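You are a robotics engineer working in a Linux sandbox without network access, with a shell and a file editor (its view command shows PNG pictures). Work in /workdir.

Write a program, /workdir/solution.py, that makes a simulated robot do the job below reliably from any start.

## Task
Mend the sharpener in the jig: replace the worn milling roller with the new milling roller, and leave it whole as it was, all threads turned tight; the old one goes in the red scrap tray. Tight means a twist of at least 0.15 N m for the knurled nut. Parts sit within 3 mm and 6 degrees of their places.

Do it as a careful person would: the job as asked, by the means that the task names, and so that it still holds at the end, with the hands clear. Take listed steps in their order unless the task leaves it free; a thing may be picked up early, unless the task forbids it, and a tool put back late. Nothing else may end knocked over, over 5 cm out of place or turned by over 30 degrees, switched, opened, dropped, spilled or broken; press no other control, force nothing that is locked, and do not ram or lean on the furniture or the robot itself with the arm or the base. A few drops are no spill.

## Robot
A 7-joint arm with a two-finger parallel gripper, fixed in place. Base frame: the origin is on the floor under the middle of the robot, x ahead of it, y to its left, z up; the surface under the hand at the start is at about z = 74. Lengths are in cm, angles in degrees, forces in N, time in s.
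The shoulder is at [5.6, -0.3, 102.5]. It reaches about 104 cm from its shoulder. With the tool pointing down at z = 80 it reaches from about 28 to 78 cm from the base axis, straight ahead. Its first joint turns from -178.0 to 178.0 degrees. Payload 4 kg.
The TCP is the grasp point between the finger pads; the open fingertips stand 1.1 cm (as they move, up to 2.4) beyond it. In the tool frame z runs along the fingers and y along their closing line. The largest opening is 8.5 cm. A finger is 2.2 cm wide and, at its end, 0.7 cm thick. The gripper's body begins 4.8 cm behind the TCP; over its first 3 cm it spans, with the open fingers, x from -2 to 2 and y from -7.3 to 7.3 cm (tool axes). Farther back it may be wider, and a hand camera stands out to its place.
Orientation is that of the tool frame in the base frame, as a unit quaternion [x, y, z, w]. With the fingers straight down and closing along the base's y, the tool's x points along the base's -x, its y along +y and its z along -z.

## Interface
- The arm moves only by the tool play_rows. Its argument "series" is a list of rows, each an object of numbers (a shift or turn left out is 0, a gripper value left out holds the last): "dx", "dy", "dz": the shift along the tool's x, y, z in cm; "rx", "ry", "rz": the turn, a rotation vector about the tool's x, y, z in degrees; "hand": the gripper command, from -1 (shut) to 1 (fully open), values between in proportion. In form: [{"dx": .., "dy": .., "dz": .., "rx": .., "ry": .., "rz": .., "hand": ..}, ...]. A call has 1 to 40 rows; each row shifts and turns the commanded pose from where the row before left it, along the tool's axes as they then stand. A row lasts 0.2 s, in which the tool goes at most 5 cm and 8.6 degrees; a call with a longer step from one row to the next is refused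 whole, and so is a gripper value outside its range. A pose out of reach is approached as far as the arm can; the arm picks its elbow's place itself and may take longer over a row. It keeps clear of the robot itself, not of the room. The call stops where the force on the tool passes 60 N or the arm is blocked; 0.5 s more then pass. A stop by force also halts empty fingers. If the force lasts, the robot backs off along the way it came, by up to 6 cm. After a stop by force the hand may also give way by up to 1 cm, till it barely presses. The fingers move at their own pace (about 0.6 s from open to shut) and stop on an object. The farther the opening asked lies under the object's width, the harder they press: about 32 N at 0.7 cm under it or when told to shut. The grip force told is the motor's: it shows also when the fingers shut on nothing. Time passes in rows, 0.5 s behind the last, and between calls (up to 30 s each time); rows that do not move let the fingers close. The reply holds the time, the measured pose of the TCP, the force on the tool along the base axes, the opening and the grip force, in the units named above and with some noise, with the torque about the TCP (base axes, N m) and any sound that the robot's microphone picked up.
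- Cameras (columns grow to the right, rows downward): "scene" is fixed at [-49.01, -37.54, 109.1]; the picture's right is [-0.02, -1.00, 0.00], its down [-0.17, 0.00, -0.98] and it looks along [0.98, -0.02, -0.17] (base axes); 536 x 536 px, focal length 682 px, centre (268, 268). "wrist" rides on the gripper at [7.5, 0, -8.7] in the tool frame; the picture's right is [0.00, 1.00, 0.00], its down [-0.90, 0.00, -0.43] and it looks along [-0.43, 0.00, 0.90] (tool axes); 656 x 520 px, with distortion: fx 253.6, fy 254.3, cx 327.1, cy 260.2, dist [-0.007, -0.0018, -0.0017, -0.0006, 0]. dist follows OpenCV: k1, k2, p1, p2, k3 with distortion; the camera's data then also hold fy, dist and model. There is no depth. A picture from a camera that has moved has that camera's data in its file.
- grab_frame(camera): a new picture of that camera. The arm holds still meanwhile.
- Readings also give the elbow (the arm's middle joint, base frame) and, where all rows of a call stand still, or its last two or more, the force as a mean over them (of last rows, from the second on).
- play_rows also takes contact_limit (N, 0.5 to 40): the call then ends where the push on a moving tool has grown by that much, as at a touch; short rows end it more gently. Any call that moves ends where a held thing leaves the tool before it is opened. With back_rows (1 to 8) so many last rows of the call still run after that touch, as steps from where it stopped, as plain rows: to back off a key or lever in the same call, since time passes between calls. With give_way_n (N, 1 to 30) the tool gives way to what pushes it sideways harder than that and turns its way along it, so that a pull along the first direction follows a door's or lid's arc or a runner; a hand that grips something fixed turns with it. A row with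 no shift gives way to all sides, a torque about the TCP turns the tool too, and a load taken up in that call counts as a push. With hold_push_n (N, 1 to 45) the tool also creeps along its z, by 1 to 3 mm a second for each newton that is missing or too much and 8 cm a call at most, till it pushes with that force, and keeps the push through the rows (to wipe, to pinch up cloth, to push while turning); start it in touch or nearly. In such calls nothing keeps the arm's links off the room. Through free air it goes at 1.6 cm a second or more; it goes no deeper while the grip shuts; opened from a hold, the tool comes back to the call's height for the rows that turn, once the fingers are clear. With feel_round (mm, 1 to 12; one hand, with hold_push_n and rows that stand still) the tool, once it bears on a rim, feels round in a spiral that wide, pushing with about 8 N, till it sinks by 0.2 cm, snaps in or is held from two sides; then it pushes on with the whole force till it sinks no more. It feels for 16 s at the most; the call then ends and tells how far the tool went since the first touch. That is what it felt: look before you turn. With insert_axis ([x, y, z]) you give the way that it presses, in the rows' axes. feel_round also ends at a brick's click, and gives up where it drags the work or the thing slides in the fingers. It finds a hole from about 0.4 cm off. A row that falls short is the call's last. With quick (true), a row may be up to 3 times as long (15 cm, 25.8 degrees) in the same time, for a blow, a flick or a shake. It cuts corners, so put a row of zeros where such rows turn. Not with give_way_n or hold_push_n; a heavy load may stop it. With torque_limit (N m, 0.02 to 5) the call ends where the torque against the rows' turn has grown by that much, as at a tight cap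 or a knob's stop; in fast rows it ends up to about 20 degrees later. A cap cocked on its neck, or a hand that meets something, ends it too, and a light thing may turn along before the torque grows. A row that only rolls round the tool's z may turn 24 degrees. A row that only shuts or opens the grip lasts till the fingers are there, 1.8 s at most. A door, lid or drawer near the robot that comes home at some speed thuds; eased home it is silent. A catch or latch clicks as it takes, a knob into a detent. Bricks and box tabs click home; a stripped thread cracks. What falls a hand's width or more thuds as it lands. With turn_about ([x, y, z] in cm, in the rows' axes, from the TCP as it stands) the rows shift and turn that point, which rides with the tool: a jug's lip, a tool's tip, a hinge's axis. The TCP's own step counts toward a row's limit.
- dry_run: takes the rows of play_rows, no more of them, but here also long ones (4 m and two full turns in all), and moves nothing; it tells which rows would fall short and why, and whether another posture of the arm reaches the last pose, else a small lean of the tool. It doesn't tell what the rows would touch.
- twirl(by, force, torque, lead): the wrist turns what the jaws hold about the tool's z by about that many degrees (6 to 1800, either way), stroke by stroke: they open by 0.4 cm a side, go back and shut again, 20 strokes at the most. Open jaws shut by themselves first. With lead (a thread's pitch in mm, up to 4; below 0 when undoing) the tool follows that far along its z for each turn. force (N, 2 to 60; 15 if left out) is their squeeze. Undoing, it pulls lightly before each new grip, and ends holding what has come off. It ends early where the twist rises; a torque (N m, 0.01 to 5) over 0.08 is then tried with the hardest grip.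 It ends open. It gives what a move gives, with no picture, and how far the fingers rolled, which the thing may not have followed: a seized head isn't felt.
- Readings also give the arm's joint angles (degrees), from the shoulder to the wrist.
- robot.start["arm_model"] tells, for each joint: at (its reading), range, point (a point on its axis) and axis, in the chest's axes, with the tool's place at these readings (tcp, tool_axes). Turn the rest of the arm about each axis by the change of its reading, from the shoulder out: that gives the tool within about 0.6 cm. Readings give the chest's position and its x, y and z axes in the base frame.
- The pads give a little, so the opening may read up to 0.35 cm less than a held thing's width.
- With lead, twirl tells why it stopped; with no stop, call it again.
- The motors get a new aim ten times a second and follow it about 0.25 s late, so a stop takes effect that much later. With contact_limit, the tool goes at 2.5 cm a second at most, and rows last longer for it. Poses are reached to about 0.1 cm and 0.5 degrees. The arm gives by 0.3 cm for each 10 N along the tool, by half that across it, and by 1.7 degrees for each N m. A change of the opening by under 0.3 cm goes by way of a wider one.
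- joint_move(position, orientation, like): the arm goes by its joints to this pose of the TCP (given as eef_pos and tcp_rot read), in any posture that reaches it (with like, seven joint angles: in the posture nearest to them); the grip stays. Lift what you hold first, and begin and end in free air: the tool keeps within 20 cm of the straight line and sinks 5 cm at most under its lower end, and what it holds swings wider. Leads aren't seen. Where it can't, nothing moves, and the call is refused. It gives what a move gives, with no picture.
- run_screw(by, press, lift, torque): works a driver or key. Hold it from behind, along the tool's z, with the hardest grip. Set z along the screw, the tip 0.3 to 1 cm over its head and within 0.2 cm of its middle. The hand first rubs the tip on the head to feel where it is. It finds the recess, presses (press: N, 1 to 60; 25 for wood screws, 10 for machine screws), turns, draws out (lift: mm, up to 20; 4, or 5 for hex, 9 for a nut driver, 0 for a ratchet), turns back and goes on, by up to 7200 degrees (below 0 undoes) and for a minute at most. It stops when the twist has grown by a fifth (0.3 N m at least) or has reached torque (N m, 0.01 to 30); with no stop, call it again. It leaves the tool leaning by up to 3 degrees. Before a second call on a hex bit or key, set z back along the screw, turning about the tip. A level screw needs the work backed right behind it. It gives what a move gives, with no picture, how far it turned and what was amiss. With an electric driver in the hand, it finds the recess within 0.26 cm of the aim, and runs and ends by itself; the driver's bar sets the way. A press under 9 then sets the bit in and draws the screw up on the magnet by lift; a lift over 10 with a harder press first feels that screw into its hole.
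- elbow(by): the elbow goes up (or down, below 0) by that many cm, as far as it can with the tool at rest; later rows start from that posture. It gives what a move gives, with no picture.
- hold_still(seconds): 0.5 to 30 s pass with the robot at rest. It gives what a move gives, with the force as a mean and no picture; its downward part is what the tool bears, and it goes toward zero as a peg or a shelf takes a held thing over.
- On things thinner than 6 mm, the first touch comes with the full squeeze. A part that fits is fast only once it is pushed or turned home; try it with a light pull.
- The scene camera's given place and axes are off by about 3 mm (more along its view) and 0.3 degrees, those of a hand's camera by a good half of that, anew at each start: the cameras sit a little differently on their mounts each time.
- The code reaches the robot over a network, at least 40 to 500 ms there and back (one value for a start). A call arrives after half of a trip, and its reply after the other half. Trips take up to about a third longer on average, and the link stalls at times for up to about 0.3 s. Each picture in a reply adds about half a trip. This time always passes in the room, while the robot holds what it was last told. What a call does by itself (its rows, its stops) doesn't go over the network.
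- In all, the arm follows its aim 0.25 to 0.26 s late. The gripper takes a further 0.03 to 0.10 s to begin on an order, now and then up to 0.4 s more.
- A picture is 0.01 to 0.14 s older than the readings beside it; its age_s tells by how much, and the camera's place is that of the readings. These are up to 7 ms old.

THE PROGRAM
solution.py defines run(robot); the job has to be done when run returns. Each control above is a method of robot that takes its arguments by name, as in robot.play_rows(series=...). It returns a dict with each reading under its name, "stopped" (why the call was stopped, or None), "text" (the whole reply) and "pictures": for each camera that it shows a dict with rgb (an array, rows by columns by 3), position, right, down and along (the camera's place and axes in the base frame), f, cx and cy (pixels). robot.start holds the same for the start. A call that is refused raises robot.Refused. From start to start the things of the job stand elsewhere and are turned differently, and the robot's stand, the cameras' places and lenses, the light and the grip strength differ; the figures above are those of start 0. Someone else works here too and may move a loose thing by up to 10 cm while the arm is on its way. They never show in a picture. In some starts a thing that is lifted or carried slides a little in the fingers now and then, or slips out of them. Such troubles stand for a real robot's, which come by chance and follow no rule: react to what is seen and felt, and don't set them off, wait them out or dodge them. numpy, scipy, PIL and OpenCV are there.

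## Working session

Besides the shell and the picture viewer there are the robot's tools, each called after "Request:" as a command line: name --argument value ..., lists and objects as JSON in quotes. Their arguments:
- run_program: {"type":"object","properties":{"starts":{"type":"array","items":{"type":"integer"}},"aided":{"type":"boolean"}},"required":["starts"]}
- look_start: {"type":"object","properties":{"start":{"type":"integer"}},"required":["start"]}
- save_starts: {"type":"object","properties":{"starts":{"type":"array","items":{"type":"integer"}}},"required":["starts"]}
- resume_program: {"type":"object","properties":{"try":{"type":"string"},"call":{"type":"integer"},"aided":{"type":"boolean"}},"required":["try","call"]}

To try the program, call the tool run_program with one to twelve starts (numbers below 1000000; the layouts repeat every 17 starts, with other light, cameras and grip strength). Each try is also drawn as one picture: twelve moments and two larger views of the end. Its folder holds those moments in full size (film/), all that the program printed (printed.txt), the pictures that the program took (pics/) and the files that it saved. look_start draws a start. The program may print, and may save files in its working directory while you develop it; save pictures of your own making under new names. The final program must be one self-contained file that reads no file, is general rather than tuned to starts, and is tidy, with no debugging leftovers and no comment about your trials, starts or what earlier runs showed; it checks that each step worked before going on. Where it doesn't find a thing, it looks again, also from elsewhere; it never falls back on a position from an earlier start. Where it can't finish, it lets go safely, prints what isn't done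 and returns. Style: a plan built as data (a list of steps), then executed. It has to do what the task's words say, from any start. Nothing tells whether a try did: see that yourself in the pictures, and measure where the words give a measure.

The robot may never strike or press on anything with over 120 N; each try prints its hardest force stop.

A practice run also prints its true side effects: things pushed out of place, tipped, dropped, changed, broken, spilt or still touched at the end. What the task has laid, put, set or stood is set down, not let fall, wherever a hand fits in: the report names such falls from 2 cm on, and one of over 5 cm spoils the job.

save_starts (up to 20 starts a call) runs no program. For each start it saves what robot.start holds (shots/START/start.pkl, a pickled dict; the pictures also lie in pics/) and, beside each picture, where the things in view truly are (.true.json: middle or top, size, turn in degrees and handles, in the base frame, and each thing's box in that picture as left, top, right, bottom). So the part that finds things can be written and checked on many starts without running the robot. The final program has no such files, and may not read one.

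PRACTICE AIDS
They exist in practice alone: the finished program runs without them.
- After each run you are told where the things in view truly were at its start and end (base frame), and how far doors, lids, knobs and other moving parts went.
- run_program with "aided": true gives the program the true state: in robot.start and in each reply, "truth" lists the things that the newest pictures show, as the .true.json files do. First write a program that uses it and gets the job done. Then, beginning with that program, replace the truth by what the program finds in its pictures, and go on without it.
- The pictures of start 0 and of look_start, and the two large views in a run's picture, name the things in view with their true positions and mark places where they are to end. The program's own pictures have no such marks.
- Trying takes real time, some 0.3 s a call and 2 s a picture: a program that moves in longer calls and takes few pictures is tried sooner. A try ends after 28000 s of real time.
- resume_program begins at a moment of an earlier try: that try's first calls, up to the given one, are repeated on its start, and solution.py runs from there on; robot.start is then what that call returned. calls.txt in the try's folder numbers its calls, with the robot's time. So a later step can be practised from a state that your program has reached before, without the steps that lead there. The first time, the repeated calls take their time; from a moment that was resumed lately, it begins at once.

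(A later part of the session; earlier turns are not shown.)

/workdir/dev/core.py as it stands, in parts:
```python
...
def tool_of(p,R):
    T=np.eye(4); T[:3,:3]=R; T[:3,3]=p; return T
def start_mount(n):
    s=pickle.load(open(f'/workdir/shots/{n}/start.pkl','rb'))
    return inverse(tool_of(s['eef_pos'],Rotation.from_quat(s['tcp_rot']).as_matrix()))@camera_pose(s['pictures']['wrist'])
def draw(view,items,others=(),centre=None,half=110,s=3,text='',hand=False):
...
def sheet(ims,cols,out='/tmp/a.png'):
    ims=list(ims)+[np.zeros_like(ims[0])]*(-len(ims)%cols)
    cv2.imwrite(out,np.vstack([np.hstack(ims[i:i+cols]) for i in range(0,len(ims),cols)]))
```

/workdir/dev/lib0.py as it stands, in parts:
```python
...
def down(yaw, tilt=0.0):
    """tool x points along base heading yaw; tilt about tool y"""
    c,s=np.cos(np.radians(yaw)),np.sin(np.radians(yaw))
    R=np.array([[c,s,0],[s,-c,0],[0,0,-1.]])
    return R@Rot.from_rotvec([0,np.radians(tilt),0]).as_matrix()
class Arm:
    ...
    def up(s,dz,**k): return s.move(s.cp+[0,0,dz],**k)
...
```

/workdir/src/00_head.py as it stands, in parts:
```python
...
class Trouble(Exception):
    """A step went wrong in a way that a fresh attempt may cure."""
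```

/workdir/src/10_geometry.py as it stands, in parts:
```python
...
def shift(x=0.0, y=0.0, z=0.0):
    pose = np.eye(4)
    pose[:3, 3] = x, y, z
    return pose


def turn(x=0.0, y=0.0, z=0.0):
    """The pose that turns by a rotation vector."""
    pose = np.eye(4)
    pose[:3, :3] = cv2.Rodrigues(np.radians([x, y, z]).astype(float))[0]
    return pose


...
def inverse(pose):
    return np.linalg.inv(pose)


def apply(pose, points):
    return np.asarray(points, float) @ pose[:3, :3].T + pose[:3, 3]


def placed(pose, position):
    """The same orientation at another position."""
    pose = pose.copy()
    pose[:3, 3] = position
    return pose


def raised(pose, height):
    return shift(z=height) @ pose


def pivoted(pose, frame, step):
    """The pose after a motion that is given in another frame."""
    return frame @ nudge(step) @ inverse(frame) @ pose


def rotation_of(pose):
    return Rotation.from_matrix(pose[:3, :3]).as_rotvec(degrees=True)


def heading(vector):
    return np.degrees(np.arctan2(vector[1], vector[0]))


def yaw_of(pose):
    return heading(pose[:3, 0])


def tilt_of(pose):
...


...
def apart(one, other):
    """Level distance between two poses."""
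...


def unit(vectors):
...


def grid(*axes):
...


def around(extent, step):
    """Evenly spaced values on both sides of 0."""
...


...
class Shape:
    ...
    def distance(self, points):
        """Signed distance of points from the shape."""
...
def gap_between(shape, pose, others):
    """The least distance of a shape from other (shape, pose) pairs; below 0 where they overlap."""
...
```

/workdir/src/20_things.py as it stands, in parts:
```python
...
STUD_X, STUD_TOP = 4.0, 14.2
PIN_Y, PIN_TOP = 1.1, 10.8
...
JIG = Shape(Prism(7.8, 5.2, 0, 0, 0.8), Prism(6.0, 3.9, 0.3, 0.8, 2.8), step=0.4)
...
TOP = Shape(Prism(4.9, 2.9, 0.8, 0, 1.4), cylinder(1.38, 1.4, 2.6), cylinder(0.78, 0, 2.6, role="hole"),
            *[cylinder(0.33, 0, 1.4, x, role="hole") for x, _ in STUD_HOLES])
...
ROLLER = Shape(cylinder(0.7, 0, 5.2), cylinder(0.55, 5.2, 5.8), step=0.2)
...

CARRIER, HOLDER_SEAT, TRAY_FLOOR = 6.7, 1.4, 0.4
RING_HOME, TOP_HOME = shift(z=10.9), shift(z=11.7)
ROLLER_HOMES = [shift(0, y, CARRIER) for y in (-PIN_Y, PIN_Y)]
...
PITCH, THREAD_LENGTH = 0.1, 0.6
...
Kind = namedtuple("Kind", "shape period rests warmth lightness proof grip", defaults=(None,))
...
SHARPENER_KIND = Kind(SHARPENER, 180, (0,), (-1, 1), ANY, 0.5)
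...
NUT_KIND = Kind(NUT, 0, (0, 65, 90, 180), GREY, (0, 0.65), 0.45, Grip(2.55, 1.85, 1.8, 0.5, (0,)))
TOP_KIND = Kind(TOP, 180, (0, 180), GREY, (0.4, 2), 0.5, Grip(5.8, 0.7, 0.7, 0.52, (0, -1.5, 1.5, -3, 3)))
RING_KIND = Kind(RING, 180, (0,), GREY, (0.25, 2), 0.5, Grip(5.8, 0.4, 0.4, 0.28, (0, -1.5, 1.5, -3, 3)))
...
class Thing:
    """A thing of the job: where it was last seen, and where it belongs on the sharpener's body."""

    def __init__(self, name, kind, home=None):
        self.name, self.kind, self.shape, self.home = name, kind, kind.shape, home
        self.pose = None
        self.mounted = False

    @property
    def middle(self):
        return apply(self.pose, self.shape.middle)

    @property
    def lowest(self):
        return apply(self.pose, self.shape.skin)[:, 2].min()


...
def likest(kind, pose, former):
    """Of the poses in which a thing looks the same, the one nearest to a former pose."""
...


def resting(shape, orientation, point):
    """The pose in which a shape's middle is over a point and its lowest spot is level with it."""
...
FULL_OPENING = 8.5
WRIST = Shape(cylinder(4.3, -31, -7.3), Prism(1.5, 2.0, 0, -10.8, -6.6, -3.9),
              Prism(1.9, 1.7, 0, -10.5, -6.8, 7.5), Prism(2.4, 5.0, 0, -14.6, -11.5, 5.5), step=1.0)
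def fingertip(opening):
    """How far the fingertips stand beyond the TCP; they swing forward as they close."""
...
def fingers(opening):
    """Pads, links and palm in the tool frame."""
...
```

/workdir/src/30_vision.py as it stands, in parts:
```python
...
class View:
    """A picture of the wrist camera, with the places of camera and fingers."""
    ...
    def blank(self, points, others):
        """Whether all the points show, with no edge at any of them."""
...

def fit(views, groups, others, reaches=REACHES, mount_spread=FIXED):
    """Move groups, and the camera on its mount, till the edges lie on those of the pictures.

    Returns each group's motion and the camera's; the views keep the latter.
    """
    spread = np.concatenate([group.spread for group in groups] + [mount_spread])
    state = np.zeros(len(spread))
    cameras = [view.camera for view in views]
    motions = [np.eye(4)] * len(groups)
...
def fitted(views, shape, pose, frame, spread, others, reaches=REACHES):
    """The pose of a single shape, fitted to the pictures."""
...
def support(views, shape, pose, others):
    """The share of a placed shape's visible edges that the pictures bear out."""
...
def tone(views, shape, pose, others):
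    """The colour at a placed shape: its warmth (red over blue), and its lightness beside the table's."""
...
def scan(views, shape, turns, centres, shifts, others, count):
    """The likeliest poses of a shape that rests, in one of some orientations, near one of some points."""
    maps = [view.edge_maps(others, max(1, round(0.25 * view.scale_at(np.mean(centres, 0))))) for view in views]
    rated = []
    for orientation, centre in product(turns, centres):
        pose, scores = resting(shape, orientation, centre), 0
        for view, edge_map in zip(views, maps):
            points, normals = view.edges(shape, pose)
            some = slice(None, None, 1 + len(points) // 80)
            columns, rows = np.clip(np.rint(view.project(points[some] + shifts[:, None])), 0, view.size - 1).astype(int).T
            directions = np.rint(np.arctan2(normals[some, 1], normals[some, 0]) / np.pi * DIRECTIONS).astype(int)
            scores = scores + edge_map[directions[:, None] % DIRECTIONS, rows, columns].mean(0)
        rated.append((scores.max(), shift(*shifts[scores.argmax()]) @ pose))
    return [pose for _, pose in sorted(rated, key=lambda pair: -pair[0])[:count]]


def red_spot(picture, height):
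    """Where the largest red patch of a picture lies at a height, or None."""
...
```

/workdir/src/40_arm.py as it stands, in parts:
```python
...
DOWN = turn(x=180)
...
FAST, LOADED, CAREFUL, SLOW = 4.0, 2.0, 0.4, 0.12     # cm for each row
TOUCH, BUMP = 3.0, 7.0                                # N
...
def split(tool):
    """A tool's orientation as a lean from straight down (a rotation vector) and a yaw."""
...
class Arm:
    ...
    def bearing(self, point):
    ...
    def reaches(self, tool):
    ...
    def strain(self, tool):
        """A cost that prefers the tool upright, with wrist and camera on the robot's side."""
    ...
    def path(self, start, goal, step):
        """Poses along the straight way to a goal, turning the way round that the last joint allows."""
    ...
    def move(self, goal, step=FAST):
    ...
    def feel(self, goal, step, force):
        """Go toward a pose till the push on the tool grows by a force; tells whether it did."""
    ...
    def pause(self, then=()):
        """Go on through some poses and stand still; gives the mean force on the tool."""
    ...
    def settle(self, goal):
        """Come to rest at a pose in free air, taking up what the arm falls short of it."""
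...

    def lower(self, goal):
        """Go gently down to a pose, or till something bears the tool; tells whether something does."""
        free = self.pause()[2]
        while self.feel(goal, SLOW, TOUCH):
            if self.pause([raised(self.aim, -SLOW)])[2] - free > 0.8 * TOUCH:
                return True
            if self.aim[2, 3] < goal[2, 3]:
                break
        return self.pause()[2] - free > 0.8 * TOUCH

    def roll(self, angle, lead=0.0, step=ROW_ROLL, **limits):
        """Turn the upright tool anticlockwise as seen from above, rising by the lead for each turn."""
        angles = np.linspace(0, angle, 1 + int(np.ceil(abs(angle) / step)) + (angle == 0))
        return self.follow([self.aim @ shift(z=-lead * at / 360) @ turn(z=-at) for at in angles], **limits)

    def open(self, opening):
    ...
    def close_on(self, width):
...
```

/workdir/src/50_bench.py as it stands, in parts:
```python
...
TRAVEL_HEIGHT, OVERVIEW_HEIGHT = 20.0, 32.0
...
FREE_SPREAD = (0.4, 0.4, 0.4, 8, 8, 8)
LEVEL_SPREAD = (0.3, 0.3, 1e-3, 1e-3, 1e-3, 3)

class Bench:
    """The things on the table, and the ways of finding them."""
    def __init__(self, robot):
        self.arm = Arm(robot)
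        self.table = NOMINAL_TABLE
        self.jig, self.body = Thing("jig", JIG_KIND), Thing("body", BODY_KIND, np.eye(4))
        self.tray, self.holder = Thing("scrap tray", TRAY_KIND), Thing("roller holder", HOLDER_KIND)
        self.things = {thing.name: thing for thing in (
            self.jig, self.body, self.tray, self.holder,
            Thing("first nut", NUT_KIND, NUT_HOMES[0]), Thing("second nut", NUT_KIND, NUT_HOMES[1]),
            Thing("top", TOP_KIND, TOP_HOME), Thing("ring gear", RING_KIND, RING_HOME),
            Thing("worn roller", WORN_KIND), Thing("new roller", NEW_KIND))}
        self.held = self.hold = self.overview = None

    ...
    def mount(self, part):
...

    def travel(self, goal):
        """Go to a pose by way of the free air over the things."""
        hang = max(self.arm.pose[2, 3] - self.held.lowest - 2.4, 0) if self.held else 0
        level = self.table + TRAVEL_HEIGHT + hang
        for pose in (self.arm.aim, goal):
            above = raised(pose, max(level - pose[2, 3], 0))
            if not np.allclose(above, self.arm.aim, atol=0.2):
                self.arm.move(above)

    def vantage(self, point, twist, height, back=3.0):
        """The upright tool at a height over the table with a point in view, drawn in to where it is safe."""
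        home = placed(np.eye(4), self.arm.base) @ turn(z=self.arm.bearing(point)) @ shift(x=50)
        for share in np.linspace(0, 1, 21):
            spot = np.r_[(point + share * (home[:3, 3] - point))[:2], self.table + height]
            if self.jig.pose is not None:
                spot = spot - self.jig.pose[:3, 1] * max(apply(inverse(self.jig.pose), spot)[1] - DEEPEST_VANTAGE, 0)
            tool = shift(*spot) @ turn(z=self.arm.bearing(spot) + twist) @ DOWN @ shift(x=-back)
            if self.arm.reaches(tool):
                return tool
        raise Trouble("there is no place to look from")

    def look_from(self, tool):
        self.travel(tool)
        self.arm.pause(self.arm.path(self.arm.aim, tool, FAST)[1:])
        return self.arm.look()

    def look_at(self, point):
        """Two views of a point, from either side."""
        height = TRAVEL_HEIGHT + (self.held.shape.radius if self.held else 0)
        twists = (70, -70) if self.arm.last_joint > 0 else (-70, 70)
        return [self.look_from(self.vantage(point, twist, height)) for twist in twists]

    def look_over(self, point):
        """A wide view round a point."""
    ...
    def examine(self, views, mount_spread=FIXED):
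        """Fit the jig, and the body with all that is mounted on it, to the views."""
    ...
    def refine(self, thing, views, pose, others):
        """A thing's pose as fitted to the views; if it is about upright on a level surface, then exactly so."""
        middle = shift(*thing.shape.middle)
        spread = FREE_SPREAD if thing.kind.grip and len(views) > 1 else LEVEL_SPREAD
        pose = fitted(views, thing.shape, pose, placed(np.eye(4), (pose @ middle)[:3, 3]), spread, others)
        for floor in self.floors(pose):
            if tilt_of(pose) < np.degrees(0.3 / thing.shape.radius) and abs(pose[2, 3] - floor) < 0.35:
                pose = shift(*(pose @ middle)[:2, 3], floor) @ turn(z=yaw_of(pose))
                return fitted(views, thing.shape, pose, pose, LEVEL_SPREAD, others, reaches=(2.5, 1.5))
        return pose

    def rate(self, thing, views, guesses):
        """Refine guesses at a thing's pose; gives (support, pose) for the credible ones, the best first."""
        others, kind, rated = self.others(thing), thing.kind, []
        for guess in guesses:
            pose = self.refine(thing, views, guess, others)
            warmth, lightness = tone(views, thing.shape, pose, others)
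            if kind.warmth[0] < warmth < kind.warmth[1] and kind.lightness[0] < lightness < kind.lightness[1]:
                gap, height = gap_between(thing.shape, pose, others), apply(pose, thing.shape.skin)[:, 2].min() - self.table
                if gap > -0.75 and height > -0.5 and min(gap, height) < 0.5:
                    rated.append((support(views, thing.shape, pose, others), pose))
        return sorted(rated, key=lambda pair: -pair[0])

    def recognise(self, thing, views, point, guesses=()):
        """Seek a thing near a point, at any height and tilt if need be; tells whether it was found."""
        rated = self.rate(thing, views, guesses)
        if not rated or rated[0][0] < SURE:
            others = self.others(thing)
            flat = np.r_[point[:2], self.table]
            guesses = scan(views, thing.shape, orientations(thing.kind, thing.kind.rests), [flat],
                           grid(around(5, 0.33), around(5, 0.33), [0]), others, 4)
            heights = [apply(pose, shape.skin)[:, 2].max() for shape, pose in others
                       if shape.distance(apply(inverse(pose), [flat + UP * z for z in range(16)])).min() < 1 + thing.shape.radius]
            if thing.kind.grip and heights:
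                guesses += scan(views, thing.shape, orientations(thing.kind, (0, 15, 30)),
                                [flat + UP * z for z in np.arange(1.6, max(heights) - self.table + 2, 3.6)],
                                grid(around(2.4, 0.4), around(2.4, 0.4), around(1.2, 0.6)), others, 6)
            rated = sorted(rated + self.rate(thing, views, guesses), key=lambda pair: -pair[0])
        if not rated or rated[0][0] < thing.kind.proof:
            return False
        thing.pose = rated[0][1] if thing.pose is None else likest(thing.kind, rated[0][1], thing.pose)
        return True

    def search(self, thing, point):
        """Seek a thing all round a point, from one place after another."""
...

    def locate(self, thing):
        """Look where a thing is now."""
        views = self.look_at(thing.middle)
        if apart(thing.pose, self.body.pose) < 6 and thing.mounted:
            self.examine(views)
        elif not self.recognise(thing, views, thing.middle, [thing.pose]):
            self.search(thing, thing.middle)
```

```bash
cd /workdir && python - <<'EOF'
p='/workdir/src/40_arm.py'; s=open(p).read()
a=s.index('    def lower(self'); b=s.index('    def roll(self')
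s=s[:a]+'''    def push(self, goal, step, force):
        """Go to a pose, on through brief knocks, unless a lasting force stands against it; tells whether one does."""
        free, way = self.pause(), unit((goal - self.aim)[:3, 3])
        while True:
            going = self.feel(goal, step, force) and way @ (goal - self.aim)[:3, 3] > SLOW
            felt = self.pause([shift(*SLOW * way) @ self.aim] if going else []) - free
            blocked = -felt @ way > 0.8 * force or np.linalg.norm(felt) > force + BUMP
            if blocked or not going:
                return blocked

'''+s[b:]
open(p,'w').write(s)
p='/workdir/src/50_bench.py'; s=open(p).read()
s=s.replace('''LEVEL_SPREAD = (0.3''','''UPRIGHT_SPREAD = (0.4, 0.4, 0.4, 1e-3, 1e-3, 8)
LEVEL_SPREAD = (0.3''')
s=s.replace('''        spread = FREE_SPREAD if thing.kind.grip and len(views) > 1 else LEVEL_SPREAD
''','''        spread = LEVEL_SPREAD if len(views) == 1 else FREE_SPREAD if thing.kind.grip else UPRIGHT_SPREAD
''')
a=s.index('    def rate(self'); b=s.index('    def recognise(self')
s=s[:a]+'''    def credible(self, thing, views, pose, others):
        """Whether a thing at this pose has its colour, rests on something and is not its twin."""
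        warmth, lightness = tone(views, thing.shape, pose, others)
        height = apply(pose, thing.shape.skin)[:, 2].min() - self.table
        twins = [at for shape, at in others if shape is thing.shape]
        return (thing.kind.warmth[0] < warmth < thing.kind.warmth[1]
                and thing.kind.lightness[0] < lightness < thing.kind.lightness[1]
                and all(np.linalg.norm(apply(pose, thing.shape.middle) - apply(at, thing.shape.middle)) > 1 for at in twins)
                and height > -0.7 and (height < 0.7 or gap_between(thing.shape, pose, others) < 0.7))

    def rate(self, thing, views, guesses):
        """Refine guesses at a thing's pose; gives (support, pose) for the credible ones, the best first."""
        others = self.others(thing)
        poses = [self.refine(thing, views, guess, others) for guess in guesses]
        return best_first((support(views, thing.shape, pose, others), pose) for pose in poses
                          if self.credible(thing, views, pose, others))

'''+s[b:]
s=s.replace("rated = sorted(rated + self.rate(thing, views, guesses), key=lambda pair: -pair[0])","rated = best_first(rated + self.rate(thing, views, guesses))")
a=s.index('    def locate(self')
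s=s[:a]+'''    def locate(self, thing):
        """Look where a thing is now."""
        for base in (self.holder, self.tray):
            if thing.kind.grip and apart(base.pose, thing.pose) < 3:
                before = base.pose
                self.locate(base)
                thing.pose = base.pose @ inverse(before) @ thing.pose
        views = self.look_at(self.body.middle if thing.mounted else thing.middle)
        if thing.mounted:
            self.examine(views)
        elif not self.recognise(thing, views, thing.middle, [thing.pose]):
            self.search(thing, thing.middle)
'''
s=s.replace('''        return [self.look_from(self.vantage(point, twist, height)) for twist in twists]
''','''        self.views = [self.look_from(self.vantage(point, twist, height)) for twist in twists]
        return self.views
''').replace("self.held = self.hold = self.overview = None","self.held = self.hold = self.overview = self.views = None")
a=s.index('    def travel(self'); b=s.index('    def vantage(self')
s=s[:a]+'''    def above(self, tool, part=None, hold=None):
        """The tool raised till it, and a part that it holds, clear all things."""
        hang = -apply(placed(tool, 0) @ hold, part.shape.skin)[:, 2].min() if part else 0
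        return raised(tool, max(self.table + TRAVEL_HEIGHT + max(hang - 2.4, 0) - tool[2, 3], 0))

    def travel(self, goal):
        """Go to a pose by way of the free air over the things, and feel the way down."""
        for tool in (self.arm.aim, goal):
            above = self.above(tool, self.held, self.hold)
            if not np.allclose(above, self.arm.aim, atol=0.02):
                self.arm.move(above)
        if above[2, 3] > goal[2, 3] and self.arm.feel(goal, CAREFUL, BUMP):
            raise Trouble("something is in the way")

'''+s[b:]
s=s.replace('''        self.arm.pause(self.arm.path(self.arm.aim, tool, FAST)[1:])
        return''','''        self.arm.pause()
        return''')
open(p,'w').write(s)
p='/workdir/src/30_vision.py'; s=open(p).read()
s=s.replace('''def fit(views''','''def best_first(rated):
    return sorted(rated, key=lambda pair: -pair[0])


def fit(views''',1)
s=s.replace("sorted(rated, key=lambda pair: -pair[0])[:count]","best_first(rated)[:count]")
s=s.replace("for orientation, centre in product(turns, centres):","for orientation, centre in product(list(turns), centres):")
open(p,'w').write(s)
p='/workdir/src/20_things.py'; s=open(p).read()
s=s.replace('''
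    @property
    def lowest(self):
        return apply(self.pose, self.shape.skin)[:, 2].min()
''','')
s=s.replace("TOP_KIND = Kind(TOP, 180, (0, 180)","TOP_KIND = Kind(TOP, 180, (0, 90, 180)")
open(p,'w').write(s)
EOF
cat > src/55_handling.py <<'EOF'


# ---------------------------------------------------------------------------------------------
# Handling parts
# ---------------------------------------------------------------------------------------------

FINGER_ROOM = 1.5
HOVER = 1.5
SEATED, HOP = 0.65, 0.3
STEEPEST = 60


def grasp(part, lean=0, along=0):
    """The tool's pose in the frame of a part that it grips."""
    grip = part.kind.grip
    height = grip.height if abs(lean) <= 30 else grip.waist
    return shift(along, 0, height) @ turn(y=lean) @ DOWN @ shift(z=grip.bite - fingertip(grip.width))


def grasps(bench, part, most_lean):
    """Tool poses that grip a part where it lies, the handiest first."""
    tilt, rated = tilt_of(part.pose), []
    if not part.kind.period:
        part.pose = placed(turn(z=heading(part.pose[:3, 2])) @ turn(y=tilt), part.pose[:3, 3])
    spins = range(0, 360, 180 if part.kind.period or 25 < tilt < 155 else 30)
    for spin, lean, along in product(spins, range(-180, 180, 15), part.kind.grip.shifts):
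        tool = part.pose @ turn(z=spin) @ grasp(part, lean, along)
        slant = 180 - tilt_of(tool)
        if slant <= most_lean + 1:
            cost = bench.arm.strain(tool) + lean ** 2 / 60 + 3 * abs(along)
            rated += [(-cost - 20 * lift, raised(tool, lift)) for lift in (0, 0.2, 0.4, 0.7)
                      if lift < 0.25 + np.sin(np.radians(slant))]
    return [tool for _, tool in best_first(rated)]


def has_room(bench, tool, part, hold):
    """Whether the arm gets there from above, and the hand, shut on the part or open, touches nothing else."""
    if not (bench.arm.reaches(tool) and bench.arm.reaches(bench.above(tool, part, hold))):
        return False
    width = part.kind.grip.width
    hand = [(WRIST, 0.6), (fingers(width), 0.04), (fingers(width + FINGER_ROOM), 0.04)]
    return (all(apply(tool, shape.skin)[:, 2].min() > bench.table + margin for shape, margin in hand)
            and all(gap_between(shape, tool, bench.others(part)) > margin for shape, margin in hand))


def placing(bench, part, hold, goals, most_lean=STEEPEST):
    """The handiest tool pose that brings a part, held so, to the first goal that allows it; or None."""
    for goal in goals:
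        tools = [goal @ turn(z=spin) @ inverse(hold) for spin in range(0, 360, 360 if part.kind.period else 15)]
        for tool in sorted(tools, key=bench.arm.strain):
            if 180 - tilt_of(tool) <= most_lean + 1 and has_room(bench, tool, part, hold):
                return tool
    return None


def plan_grasp(bench, part, goals, most_lean):
    """A tool pose that grips a part so that it can be brought to one of the goals; or None."""
    for tool in grasps(bench, part, most_lean):
        hold = inverse(tool) @ part.pose
        if has_room(bench, tool, part, hold) and placing(bench, part, hold, goals, most_lean) is not None:
            return tool
    return None


def free_spots(bench, part, tilt=0):
    """Poses for a part on bare table in front of the jig, best on the side away from the tray."""
    jig, others = bench.jig.pose, bench.others(part)
    side = -np.sign(apply(inverse(jig), bench.tray.middle)[0])
    room = part.shape.radius + 2.5
    patch = np.array([point for point in grid(around(room, 0.3), around(room, 0.3), [0]) if np.linalg.norm(point) < room])
    spots = []
    for place in sorted(grid(around(28, 2), range(-22, 3, 2), [0]), key=lambda at: np.linalg.norm(at - [16 * side, -8, 0])):
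        point = apply(jig, place)
        gaps = [shape.distance(apply(inverse(pose), point + UP)) - 4 * (shape is JIG) for shape, pose in others]
        if min(gaps) > room + 1 and all(np.linalg.norm(point - spot) > 5 for spot in spots):
            spots += [point] if bench.overview.blank(point + patch, others) else []
        if len(spots) == 3:
            break
    if tilt:
        return [resting(part.shape, turn(z=bench.arm.bearing(spot) + 180) @ turn(y=tilt), spot) for spot in spots]
    return [placed(jig, spot) @ turn(z=spin) for spot in spots for spin in range(0, 360, 90 if part.kind.period else 360)]


def take_hold(bench, part, hold):
    part.mounted = False
    bench.held, bench.hold, bench.arm.load = part, hold, part.kind.grip.width


def pick(bench, part, tool):
    """Grip a part as planned, after a last look at it, and draw it clear."""
    arm, width = bench.arm, part.kind.grip.width
    hold = inverse(tool) @ part.pose
    bench.travel(bench.above(tool))
    arm.open(width + FINGER_ROOM)
    bench.travel(raised(tool, 2 * HOVER))
    arm.settle(raised(tool, 2 * HOVER))
    if not part.mounted:
        view = arm.look()
        rated = bench.rate(part, [*bench.views, view], [part.pose])
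        if not rated or support([view], part.shape, rated[0][1], bench.others(part)) < 0.7 * part.kind.proof:
            raise Trouble(f"the {part.name} is no longer where it was")
        part.pose = rated[0][1]
        tool = part.pose @ inverse(hold)
    if arm.feel(tool, CAREFUL, BUMP):
        raise Trouble(f"the fingers don't get round the {part.name}")
    arm.settle(tool)
    arm.close_on(width)
    error = inverse(arm.pose) @ tool
    take_hold(bench, part, shift(error[0, 3], 0, error[2, 3]) @ turn(y=rotation_of(error)[1]) @ hold)
    axis = part.pose[:3, 2] if tilt_of(part.pose) < 30 else UP
    if arm.push(shift(*4.5 * axis) @ arm.aim, CAREFUL, BUMP):
        arm.move(tool, CAREFUL)
        let_go(bench)
        raise Trouble(f"the {part.name} is stuck")


def check_grip(bench, view):
    """See how the held part sits between the pads: it may have tipped or slid down."""
    part, grip = bench.held, bench.held.kind.grip
    others, pose = bench.others(part), view.tool @ bench.hold
    pads = view.tool @ shift(z=fingertip(grip.width) - grip.bite)
    slips = [(0.05, np.zeros(6), (0.05, 0.03, 0.05, 0.1, 0.5, 0.1))]
    slips += [(0, (0, 0, 0, 0, tip, 0), (0.05, 0.03, 0.05, 0.1, 4, 0.1)) for tip in (-12, -8, -4, 4, 8, 12)]
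    slips += [(0, (0, 0, slide, 0, 0, 0), (0.05, 0.03, 0.3, 0.1, 0.5, 0.1)) for slide in (0.3, 0.6, 0.9)]
    rated = []
    for bonus, slip, spread in slips:
        guess = fitted([view], part.shape, pivoted(pose, pads, slip), pads, spread, others, reaches=(3, 2, 1.5))
        rated.append((bonus + support([view], part.shape, guess, others), guess))
    bench.hold = inverse(view.tool) @ best_first(rated)[0][1]


def probes(count):
    """Level offsets in a spiral that starts fine and grows coarser, longer along x than across."""
    for k in range(count):
        yield 0.055 * k ** 0.65 * np.array([np.cos(2.4 * k), 0.6 * np.sin(2.4 * k), 0])


def seat(bench, tool, count):
    """Lower the held part till it is home; where it catches, lift a little and try beside the spot."""
    arm, across = bench.arm, turn(z=split(tool)[1])
    lowest, offsets, centre = np.inf, probes(count), np.zeros(3)
    while (offset := next(offsets, None)) is not None:
        target = shift(*centre + apply(across, offset)) @ tool
        beside = raised(target, arm.aim[2, 3] - tool[2, 3])
        if arm.feel(beside, SLOW, TOUCH):
            centre += 0.1 * unit(arm.pause() * [1, 1, 0])
            continue
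        if not arm.push(raised(target, -SEATED), SLOW, TOUCH):
            raise Trouble(f"nothing bears the {bench.held.name} where it should")
        height = arm.pose[2, 3] - tool[2, 3]
        if height < SEATED:
            return
        if height < lowest - 0.4:
            lowest, offsets, centre = height, probes(count), (target - tool)[:3, 3]
            next(offsets)
        arm.move(raised(arm.aim, HOP), SLOW)
    raise Trouble(f"the {bench.held.name} doesn't go down to its place")


def let_go(bench):
    """Open the fingers a little and draw them up."""
    arm = bench.arm
    if bench.held:
        bench.held.pose, bench.held = arm.pose @ bench.hold, None
    arm.open(arm.opening + FINGER_ROOM)
    arm.move(raised(arm.aim, 2 * HOVER), CAREFUL)


def put(bench, goals, entry=0.0, tries=1):
    """Set the held part down at the first goal that suits; entry is the height of what it slides over."""
    arm, part = bench.arm, bench.held
    for look in (True, False):
        tool = placing(bench, part, bench.hold, goals)
        if tool is None:
            raise Trouble(f"the {part.name} can't be set down as it is held")
        hover = raised(tool, entry + (HOVER if look else 0.6))
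        if look or apart(hover, arm.aim) > 2.5:
            bench.travel(hover)
        arm.settle(hover)
        if look:
            check_grip(bench, arm.look())
            goals = [tool @ inverse(arm.pose) @ part.pose] + goals
    seat(bench, tool, tries)
    let_go(bench)
EOF
cat > dev/t4.py <<'EOF'
exec(open('/workdir/dev/core.py').read())
for n in range(12):
    S=pickle.load(open(f'/workdir/runs/006_start{n}/shots.pkl','rb'))
    for s in S:
        if s['tag']!='held': continue
        T={t['name']:t for t in s['truth']}; t=T.get('new milling roller')
        if t is None: print(n,None); continue
        P=tool_of(s['p'],s['R'])
        print(n,apply(inverse(P),t['centre']),t['tilt'],t['yaw'],t['foot_top_z'],s['width'],round(yaw_of(P)))
EOF
python dev/t4.py
```

```text
0 [0.12 0.05 3.91] 1 -139.0 [75.4, 81.2] 1.39 150
0 [0.34 0.06 3.94] 5 -137.0 [78.1, 84.0] 1.39 150
0 [0.31 0.03 3.91] 6 -138.0 [78.1, 84.0] 1.39 150
0 [0.31 0.11 3.96] 6 -137.0 [78.0, 83.9] 1.39 150
0 [0.38 0.06 3.96] 8 -137.0 [78.2, 84.1] 1.39 150
1 [-0.09  0.01  3.98] 1 -102.0 [75.4, 81.2] 1.37 150
1 [0.21 0.05 4.  ] 9 -103.0 [78.2, 84.2] 1.35 150
1 [0.2  0.06 3.94] 9 -104.0 [78.2, 84.2] 1.35 150
1 [0.21 0.06 3.95] 9 -104.0 [78.2, 84.2] 1.35 150
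1 [ 0.26 -0.04  3.89] 10 -104.0 [77.7, 83.7] 1.35 150
2 [-0.02 -0.04  4.03] 1 -110.0 [75.4, 81.2] 1.38 150
2 [0.01 0.03 4.31] 0 -108.0 [78.0, 83.8] 1.38 150
2 [0.05 0.01 4.42] 1 -108.0 [77.7, 83.5] 1.35 150
2 [ 0.02 -0.06  4.42] 1 -108.0 [77.6, 83.5] 1.35 150
2 [ 0.01 -0.    4.43] 0 -108.0 [77.6, 83.4] 1.35 150
3 [0.   0.03 3.9 ] 1 -135.0 [75.4, 81.2] 1.36 150
3 [ 0.01 -0.    3.85] 1 -134.0 [78.3, 84.1] 1.36 150
3 [0.03 0.04 3.9 ] 1 -134.0 [78.2, 84.0] 1.36 150
3 [0.1  0.15 4.02] 1 -134.0 [78.1, 83.9] 1.36 150
3 [0.01 0.14 3.95] 1 -134.0 [78.2, 84.0] 1.36 150
4 [0.04 0.   3.88] 1 -100.0 [75.4, 81.2] 1.43 150
4 [0.09 0.03 3.9 ] 1 -100.0 [78.3, 84.1] 1.43 150
4 [0.06 0.06 3.91] 0 -106.0 [78.3, 84.2] 1.36 150
4 [0.09 0.02 3.89] 0 -106.0 [78.3, 84.1] 1.36 150
4 [0.14 0.02 3.88] 0 -106.0 [78.3, 84.1] 1.36 150
5 [ 0.03 -0.05  3.89] 1 -126.0 [75.4, 81.2] 1.41 150
5 [ 0.11 -0.05  3.87] 1 -126.0 [78.1, 83.9] 1.41 150
5 [0.13 0.04 3.9 ] 0 -129.0 [78.1, 84.0] 1.36 150
5 [ 0.09 -0.03  3.89] 0 -129.0 [78.2, 84.0] 1.36 150
5 [0.09 0.02 3.9 ] 0 -129.0 [78.5, 84.3] 1.36 150
6 [-0.04 -0.    3.9 ] 1 -170.0 [75.4, 81.2] 1.39 150
6 [ 0.   -0.07  3.83] 1 -170.0 [77.9, 83.8] 1.39 150
6 [-0.05 -0.03  3.86] 1 -170.0 [78.3, 84.1] 1.39 150
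6 [-0.02 -0.07  3.89] 1 -170.0 [78.0, 83.8] 1.39 150
6 [0.05 0.02 3.94] 1 -170.0 [78.1, 83.9] 1.39 150
7 [ 0.08 -0.01  3.86] 0 -104.0 [75.4, 81.2] 1.36 150
7 [ 0.56  0.28 16.69] 17 -107.0 [76.2, 82.3] 0.44 150
8 [-0.07 -0.05  3.89] 1 -133.0 [75.4, 81.2] 1.38 150
8 [-0.06 -0.08  3.94] 1 -133.0 [78.3, 84.2] 1.38 150
8 [-0.05 -0.03  3.91] 1 -133.0 [78.5, 84.3] 1.38 150
8 [-0.05  0.04  3.95] 1 -133.0 [78.4, 84.3] 1.38 150
8 [-0.06  0.01  3.93] 1 -133.0 [78.2, 84.0] 1.38 150
9 [ 0.02 -0.    3.94] 1 -112.0 [75.4, 81.2] 1.4 150
9 [0.05 0.04 3.94] 1 -112.0 [78.3, 84.1] 1.4 150
9 [-0.01 -0.02  3.92] 1 -112.0 [78.3, 84.1] 1.4 150
9 [ 0.02 -0.05  3.94] 1 -112.0 [78.2, 84.0] 1.4 150
9 [0.05 0.01 3.95] 1 -112.0 [78.1, 83.9] 1.35 150
10 [0.08 0.01 3.96] 0 -112.0 [75.4, 81.2] 1.38 150
10 [0.12 0.03 3.97] 0 -112.0 [78.4, 84.2] 1.38 150
10 [0.16 0.01 4.07] 1 -110.0 [77.9, 83.7] 1.34 150
10 [0.12 0.02 4.07] 1 -110.0 [77.9, 83.7] 1.34 150
10 [0.06 0.03 4.04] 0 -110.0 [78.0, 83.8] 1.34 150
11 [-0.13 -0.02  3.92] 1 -106.0 [75.4, 81.2] 1.35 150
11 [-0.17 -0.02  3.89] 1 -106.0 [78.2, 84.0] 1.35 150
11 [-0.16 -0.01  3.93] 1 -106.0 [77.9, 83.7] 1.35 150
11 [-0.19 -0.    3.91] 1 -106.0 [78.2, 84.0] 1.35 150
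11 [-0.21 -0.04  3.85] 1 -107.0 [78.3, 84.1] 1.35 150
```

```bash
cd /workdir && python - <<'EOF'
p='/workdir/src/55_handling.py'; s=open(p).read()
a=s.index('def put(bench')
s=s[:a]+'''def put(bench, goals, entry=0.0, tries=1):
    """Set the held part down at the first goal that suits; entry is the height of what it slides over."""
    arm, part = bench.arm, bench.held
    for _ in range(3):
        tool = placing(bench, part, bench.hold, goals, give=GIVE)
        if tool is None:
            break
        goal = tool @ bench.hold
        bench.travel(raised(tool, entry + HOVER))
        arm.settle(raised(tool, entry + HOVER))
        check_grip(bench, arm.look())
        tool = goal @ inverse(bench.hold)
        if has_room(bench, tool, part, bench.hold, GIVE):
            arm.settle(raised(tool, entry + SEATED))
            seat(bench, tool, tries)
            return let_go(bench)
    raise Trouble(f"the {part.name} can't be set down as it is held")


def set_aside(bench, part):
    """Move a part that was just seen to a free spot: upright, or else a quarter turn nearer to that."""
    for tilt in (0, 90):
        goals = free_spots(bench, part, tilt)
        tool = plan_grasp(bench, part, goals, STEEPEST)
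        if tool is not None:
            pick(bench, part, tool)
            return put(bench, goals)
    raise Trouble(f"the {part.name} can't be gripped where it lies")


def fetch(bench, part, goals):
    """Pick up a part that was just seen, in a grip that suits the goals; if need be, stand it up first."""
    for _ in range(4):
        tool = plan_grasp(bench, part, goals, STEEPEST / 2)
        if tool is not None:
            return pick(bench, part, tool)
        set_aside(bench, part)
        bench.locate(part)
    raise Trouble(f"there is no fit grip on the {part.name}")


def clear_hand(bench):
    """Leave the hand empty and in free air, setting down what it holds."""
    if bench.held and bench.arm.load:
        bench.arm.push(bench.above(raised(bench.arm.aim, SLOW), bench.held, bench.hold), CAREFUL, BUMP)
        put(bench, free_spots(bench, bench.held) + free_spots(bench, bench.held, 90))
    elif bench.held or bench.arm.aim[2, 3] < bench.table + TRAVEL_HEIGHT - 1:
        let_go(bench)
    bench.travel(bench.above(bench.arm.aim))
'''
s=s.replace('''def has_room(bench, tool, part, hold):''','''def has_room(bench, tool, part, hold, give=0.0):''')
s=s.replace("hand = [(WRIST, 0.6), (fingers(width), 0.04), (fingers(width + FINGER_ROOM), 0.04)]","hand = [(WRIST, 0.6 - give), (fingers(width), 0.04 - give), (fingers(width + FINGER_ROOM), 0.04 - give)]")
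s=s.replace("def placing(bench, part, hold, goals, most_lean=STEEPEST):","def placing(bench, part, hold, goals, most_lean=STEEPEST + 15, give=0.0):")
s=s.replace("and has_room(bench, tool, part, hold):\n                return tool","and has_room(bench, tool, part, hold, give):\n                return tool")
s=s.replace("SEATED, HOP = 0.65, 0.3","SEATED, HOP, GIVE = 0.65, 0.3, 0.4")
open(p,'w').write(s)
EOF
cat > src/60_steps.py <<'EOF'


# ---------------------------------------------------------------------------------------------
# The steps
# ---------------------------------------------------------------------------------------------

STROKE, MOST_STROKES = 288, 14
NUT_OPENING = 3.4
SNUG, TIGHT, TIGHT_ENOUGH = 0.1, 0.22, 0.185     # N m
ATTEMPTS = 6


def is_at(part, goal, distance=0.35, angle=8):
    error = inverse(goal) @ likest(part.kind, part.pose, goal)
    return (np.linalg.norm(apply(error, part.shape.middle) - part.shape.middle) < distance and tilt_of(error) < angle
            and (not part.kind.period or abs(yaw_of(error)) < angle))


def on_stud(bench, nut):
    return is_at(nut, raised(bench.body.pose @ nut.home, THREAD_LENGTH / 2), THREAD_LENGTH / 2 + 0.25, 12)


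def in_tray(bench, part):
    points = apply(inverse(bench.tray.pose) @ part.pose, part.shape.skin)
    return np.all(np.abs(points[:, :2]) < TRAY_INSIDE) and points[:, 2].min() < TRAY_FLOOR + 0.5


def find_sharpener(bench):
    """Find the sharpener near the red tray; its frame has y pointing away from the robot."""
    spot = red_spot(bench.arm.robot.grab_frame(camera="scene")["pictures"]["scene"], bench.table)
    sharpener = Thing("sharpener", SHARPENER_KIND)
    bench.search(sharpener, bench.arm.pose[:3, 3] if spot is None else spot)
    outward = sharpener.pose[:3, 1] @ (sharpener.middle - bench.arm.base) > 0
    bench.jig.pose = bench.body.pose = sharpener.pose @ turn(z=0 if outward else 180)
    bench.table = sharpener.pose[2, 3]
    for thing in bench.things.values():
        if thing.home is not None:
            bench.mount(thing)


def calibrate(bench):
    """Feel the sharpener's height, then find how the camera sits on the hand from views all round."""
    arm, opening = bench.arm, 1.0
    boss = bench.things["top"].pose @ shift(z=BOSS_TOP + fingertip(opening))
    tool = min((boss @ turn(z=spin) @ DOWN for spin in (0, 180)), key=arm.strain)
    bench.travel(bench.above(tool))
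    arm.open(opening)
    bench.travel(raised(tool, HOVER))
    arm.settle(raised(tool, HOVER))
    if not arm.push(raised(tool, -HOVER), SLOW, TOUCH):
        raise Trouble("the fingertips didn't meet the sharpener's top")
    rise = arm.pose[2, 3] - tool[2, 3]
    bench.table += rise
    for thing in bench.things.values():
        thing.pose = None if thing.pose is None else raised(thing.pose, rise)
    arm.move(raised(tool, 2 * HOVER), CAREFUL)
    arm.open(FULL_OPENING)
    side = np.sign(arm.last_joint)
    views = [bench.look_from(bench.vantage(bench.body.middle, side * twist, TRAVEL_HEIGHT + extra))
             for twist, extra in ((140, 0), (70, 6), (0, 0), (-70, 6), (-140, 0))]
    for _ in range(2):
        bench.examine(views, MOUNT_SPREAD)
    if support(views, TOP, bench.things["top"].pose, bench.others(bench.things["top"])) < TOP_KIND.proof:
        raise Trouble("the views of the sharpener don't agree")


def find_stock(bench):
    """Find the tray, and the holder with the new roller on it."""
    for thing in (bench.tray, bench.holder):
        bench.search(thing, bench.body.middle)
    bench.things["new roller"].pose = raised(bench.holder.pose, HOLDER_SEAT)


def grip_nut(bench, nut, joint):
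    """Turn the open fingers round a nut till the last joint reads so much, and shut them on it."""
    bench.arm.open(NUT_OPENING)
    bench.arm.roll(joint - bench.arm.last_joint)
    bench.arm.close_on(nut.kind.grip.width)


def reach_nut(bench, nut, joint):
    """Bring the open fingers down round a nut on its stud; gives the tool's pose."""
    arm, home = bench.arm, bench.body.pose @ nut.home
    tool = placed(turn(z=arm.bearing(home[:3, 3]) + joint), home[:3, 3]) @ grasp(nut)
    bench.travel(bench.above(tool))
    arm.open(NUT_OPENING + 0.6)
    arm.settle(raised(tool, 2 * HOVER))
    if arm.feel(tool, CAREFUL, BUMP):
        raise Trouble(f"the fingers don't get round the {nut.name}")
    arm.settle(tool)


def unscrew(bench, nut):
    """Turn a nut till it comes off at a light pull; ends holding it."""
    arm = bench.arm
    reach_nut(bench, nut, -STROKE / 2)
    level = arm.aim[2, 3]
    for stroke in range(MOST_STROKES):
        grip_nut(bench, nut, -STROKE / 2)
        arm.roll(STROKE, PITCH)
        if (stroke + 1.5) * STROKE / 360 * PITCH > THREAD_LENGTH and not arm.push(raised(arm.aim, 0.4), SLOW, TOUCH):
            take_hold(bench, nut, inverse(grasp(nut)) @ shift(z=THREAD_LENGTH))
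            if arm.push(raised(arm.aim, HOVER), CAREFUL, BUMP):
                bench.held = arm.load = None
                raise Trouble(f"the {nut.name} still hangs on its thread")
            return
        arm.move(raised(arm.aim, level - arm.aim[2, 3]), SLOW)
    raise Trouble(f"the {nut.name} doesn't come off")


def tighten(bench, nut):
    """Turn a nut on slowly, feeling the twist; gives the highest twist that it bore."""
    arm, best = bench.arm, 0.0

    def twist():
        return np.mean([arm.robot.hold_still(seconds=0.5)["torque"][2] for _ in range(4)])

    grip_nut(bench, nut, STROKE / 2)
    free = twist()
    for _ in range(24):
        arm.roll(-5, step=2.5)
        if arm.reading["torque"][2] - free > TIGHT_ENOUGH:
            best = max(best, twist() - free)
        if best > TIGHT:
            break
    return best


def take_off(bench, name):
    """Take a part off the sharpener and leave it standing on the table."""
    part = bench.things[name]
    bench.overview = bench.look_over(bench.body.middle)
    for _ in range(4):
        bench.locate(part)
        if tilt_of(part.pose) < 3 and abs(part.pose[2, 3] - bench.table) < 0.3:
            return
        if part.kind is NUT_KIND and on_stud(bench, part):
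            unscrew(bench, part)
            put(bench, free_spots(bench, part))
        else:
            set_aside(bench, part)
    raise Trouble(f"the {name} doesn't stay on the table")


def find_roller(bench):
    """See on which side of the open body the worn roller stands: the new one belongs there."""
    worn, views = bench.things["worn roller"], bench.look_at(bench.body.middle)
    bench.examine(views)
    rated = bench.rate(worn, views, [bench.body.pose @ home for home in ROLLER_HOMES])
    if not rated or rated[0][0] < worn.kind.proof:
        raise Trouble("the worn roller doesn't show in the body")
    worn.home = bench.things["new roller"].home = min(ROLLER_HOMES, key=lambda home: apart(bench.body.pose @ home, rated[0][1]))
    bench.mount(worn)


def scrap(bench, name):
    """See to it that a part is in the tray."""
    part = bench.things[name]
    if apart(part.pose, bench.tray.pose) > 3:
        bench.locate(bench.tray)
    bench.locate(part)
    if in_tray(bench, part):
        return
    floor = raised(bench.tray.pose, TRAY_FLOOR)
    goals = [floor] + [resting(part.shape, floor @ turn(z=spin) @ turn(y=90), floor[:3, 3]) for spin in (0, 180)]
    fetch(bench, part, goals)
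    put(bench, goals)
    bench.locate(part)
    if not in_tray(bench, part):
        raise Trouble(f"the {name} isn't in the tray")


def slide_on(bench, part, goal, entry):
    """Fetch a part and slide it down over the pin or studs whose tips are at a height on the body."""
    fetch(bench, part, [bench.body.pose @ goal])
    put(bench, [bench.body.pose @ goal], entry - goal[2, 3], tries=30)
    bench.locate(part)


def put_on(bench, name, entry):
    """See to it that a part is home in the sharpener."""
    part = bench.things[name]
    bench.overview = bench.look_over(bench.body.middle)
    bench.locate(bench.body)
    bench.locate(part)
    if not is_at(part, bench.body.pose @ part.home):
        slide_on(bench, part, part.home, entry)
        if not is_at(part, bench.body.pose @ part.home):
            raise Trouble(f"the {name} isn't home")
    bench.mount(part)


def screw_on(bench, name):
    """Put a nut on its stud, run it down and turn it tight."""
    arm, nut = bench.arm, bench.things[name]
    bench.overview = bench.look_over(bench.body.middle)
    bench.locate(bench.body)
    bench.locate(nut)
    if not on_stud(bench, nut):
        slide_on(bench, nut, raised(nut.home, THREAD_LENGTH), STUD_TOP)
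        if not on_stud(bench, nut):
            raise Trouble(f"the {name} isn't on its stud")
    reach_nut(bench, nut, STROKE / 2)
    level = arm.aim[2, 3]
    for _ in range(MOST_STROKES):
        grip_nut(bench, nut, STROKE / 2)
        if arm.roll(-STROKE, PITCH, torque_limit=SNUG) and tighten(bench, nut) > TIGHT_ENOUGH:
            break
        arm.open(NUT_OPENING)
        arm.move(raised(arm.aim, level - arm.aim[2, 3]), SLOW)
    else:
        raise Trouble(f"the {name} doesn't get tight")
    let_go(bench)
    bench.locate(nut)
    if not is_at(nut, bench.body.pose @ nut.home):
        raise Trouble(f"the {name} is tight before it is home")
    bench.mount(nut)


PLAN = [
    ("find the sharpener", find_sharpener),
    ("calibrate the hand's camera", calibrate),
    ("find the tray and the new roller", find_stock),
    ("take off the first nut", take_off, "first nut"),
    ("take off the second nut", take_off, "second nut"),
    ("take off the top", take_off, "top"),
    ("take off the ring gear", take_off, "ring gear"),
    ("find the worn roller", find_roller),
    ("put the worn roller in the tray", scrap, "worn roller"),
    ("put in the new roller", put_on, "new roller", PIN_TOP),
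    ("put on the ring gear", put_on, "ring gear", STUD_TOP),
    ("put on the top", put_on, "top", STUD_TOP),
    ("screw on the first nut", screw_on, "first nut"),
    ("screw on the second nut", screw_on, "second nut"),
    ("see that the worn roller is still in the tray", scrap, "worn roller"),
]


def perform(bench, label, action, *arguments):
    """Do a step, starting over with an empty hand where it goes wrong; tells whether it got done."""
    for _ in range(ATTEMPTS):
        try:
            clear_hand(bench)
            action(bench, *arguments)
            return True
        except (Trouble, bench.arm.robot.Refused) as trouble:
            print(f"{label}: {trouble}")
    return False


def run(robot):
    bench = Bench(robot)
    left = list(PLAN)
    while left and perform(bench, *left[0]):
        left.pop(0)
    perform(bench, "clear the hand", clear_hand)
    print("Not done: " + "; ".join(step[0] for step in left) if left else "The sharpener is mended.")
EOF
python - <<'EOF'
p='/workdir/src/20_things.py'; s=open(p).read()
s=s.replace("CARRIER, HOLDER_SEAT, TRAY_FLOOR = 6.7, 1.4, 0.4","CARRIER, BOSS_TOP, HOLDER_SEAT, TRAY_FLOOR, TRAY_INSIDE = 6.7, 2.6, 1.4, 0.4, (6.4, 4.9)")
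open(p,'w').write(s)
EOF
cat > dev/t5.py <<'EOF'
exec(open('/workdir/dev/core.py').read())
class Stub:
    def __init__(s,n): s.start=pickle.load(open(f'/workdir/shots/{n}/start.pkl','rb'))
ims=[]
for n in map(int,sys.argv[1:]):
    S=pickle.load(open(f'/workdir/runs/006_start{n}/shots.pkl','rb')); b=Bench(Stub(n)); M=b.arm.mount
    V=lambda s:View(s['pic'],M,b.arm.correction,s['width'])
    T={t['name']:t for t in S[0]['truth']}
    b.jig.pose=b.body.pose=shift(*T['sharpener top']['centre'][:2],74)@turn(z=-135)
    for t in b.things.values():
        if t.home is not None: b.mount(t)
    vs=[V(s) for s in S[1:5]]
    for _ in range(2): b.examine(vs,MOUNT_SPREAD)
    vs=[V(s) for s in S if s['tag']=='new']
    b.holder.pose=shift(*T['roller holder']['centre'][:2],74)@turn(z=T['roller holder']['yaw'])@shift(.2,.1)
    new=b.things['new roller']; new.pose=raised(b.holder.pose,1.4)
    r=b.rate(b.holder,vs,[b.holder.pose]); b.holder.pose=r[0][1]
    r2=b.rate(new,vs,[new.pose]); new.pose=r2[0][1]
    print(n,'holder %.2f'%r[0][0],b.holder.pose[:3,3]-[*T['roller holder']['centre'][:2],74],'roller %.2f'%r2[0][0],new.pose[:3,3]-b.holder.pose[:3,3],'%.1f'%tilt_of(new.pose),np.array(tone(vs,ROLLER,new.pose,b.others(new))))
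    ims.append(draw(vs[0],[(ROLLER,new.pose)],b.others(new),centre=new.middle,half=50,s=2.5,text=str(n)))
    H=[s for s in S if s['tag']=='held']
    P=tool_of(H[0]['p'],H[0]['R']); hold=inverse(P)@raised(b.holder.pose,1.4); hold[1,3]=0
    for s in H:
        t={t['name']:t for t in s['truth']}['new milling roller']
        if s['width']<1: break
        v=V(s); b.arm.reading=dict(eef_pos=s['p'],tcp_rot=Rotation.from_matrix(s['R']).as_quat())
        take_hold(b,new,hold); check_grip(b,v)
        p=v.tool@b.hold
        print('    err',apply(inverse(v.tool),apply(p,[0,0,2.9]))-apply(inverse(v.tool),t['centre']),'tilt %.1f'%tilt_of(p),t['tilt'],'moved',(b.hold-hold)[:3,3],'%.2f'%support([v],ROLLER,p,b.others(new)))
        ims.append(draw(v,[(ROLLER,p)],b.others(new),centre=apply(p,[0,0,3]),half=50,s=2.5))
    ims+=[ims[0]*0]*(-len(ims)%6)
sheet(ims,6)
EOF
python dev/t5.py 0 1 2 3
```

```text
0 holder 0.84 [-0.06  0.04 -0.  ] roller 0.69 [ 0.   -0.02  1.4 ] 0.0 [0.24 0.59]
    err [ 0.01 -0.01 -0.02] tilt 0.2 1 moved [-0.03  0.02 -0.  ] 0.55
    err [-0.05 -0.02 -0.06] tilt 3.9 5 moved [ 0.33  0.05 -0.02] 0.61
    err [-0.12  0.02  0.84] tilt 0.4 6 moved [0.02 0.05 0.88] 0.63
    err [ 0.03  0.   -0.04] tilt 4.1 6 moved [ 0.34  0.05 -0.02] 0.65
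    err [ 0.04  0.01 -0.07] tilt 6.8 8 moved [ 0.59  0.06 -0.05] 0.61Traceback (most recent call last):
  File "/workdir/dev/t5.py", line 18, in <module>
    r2=b.rate(new,vs,[new.pose]); new.pose=r2[0][1]
                                           ~~^^^
IndexError: list index out of range
```

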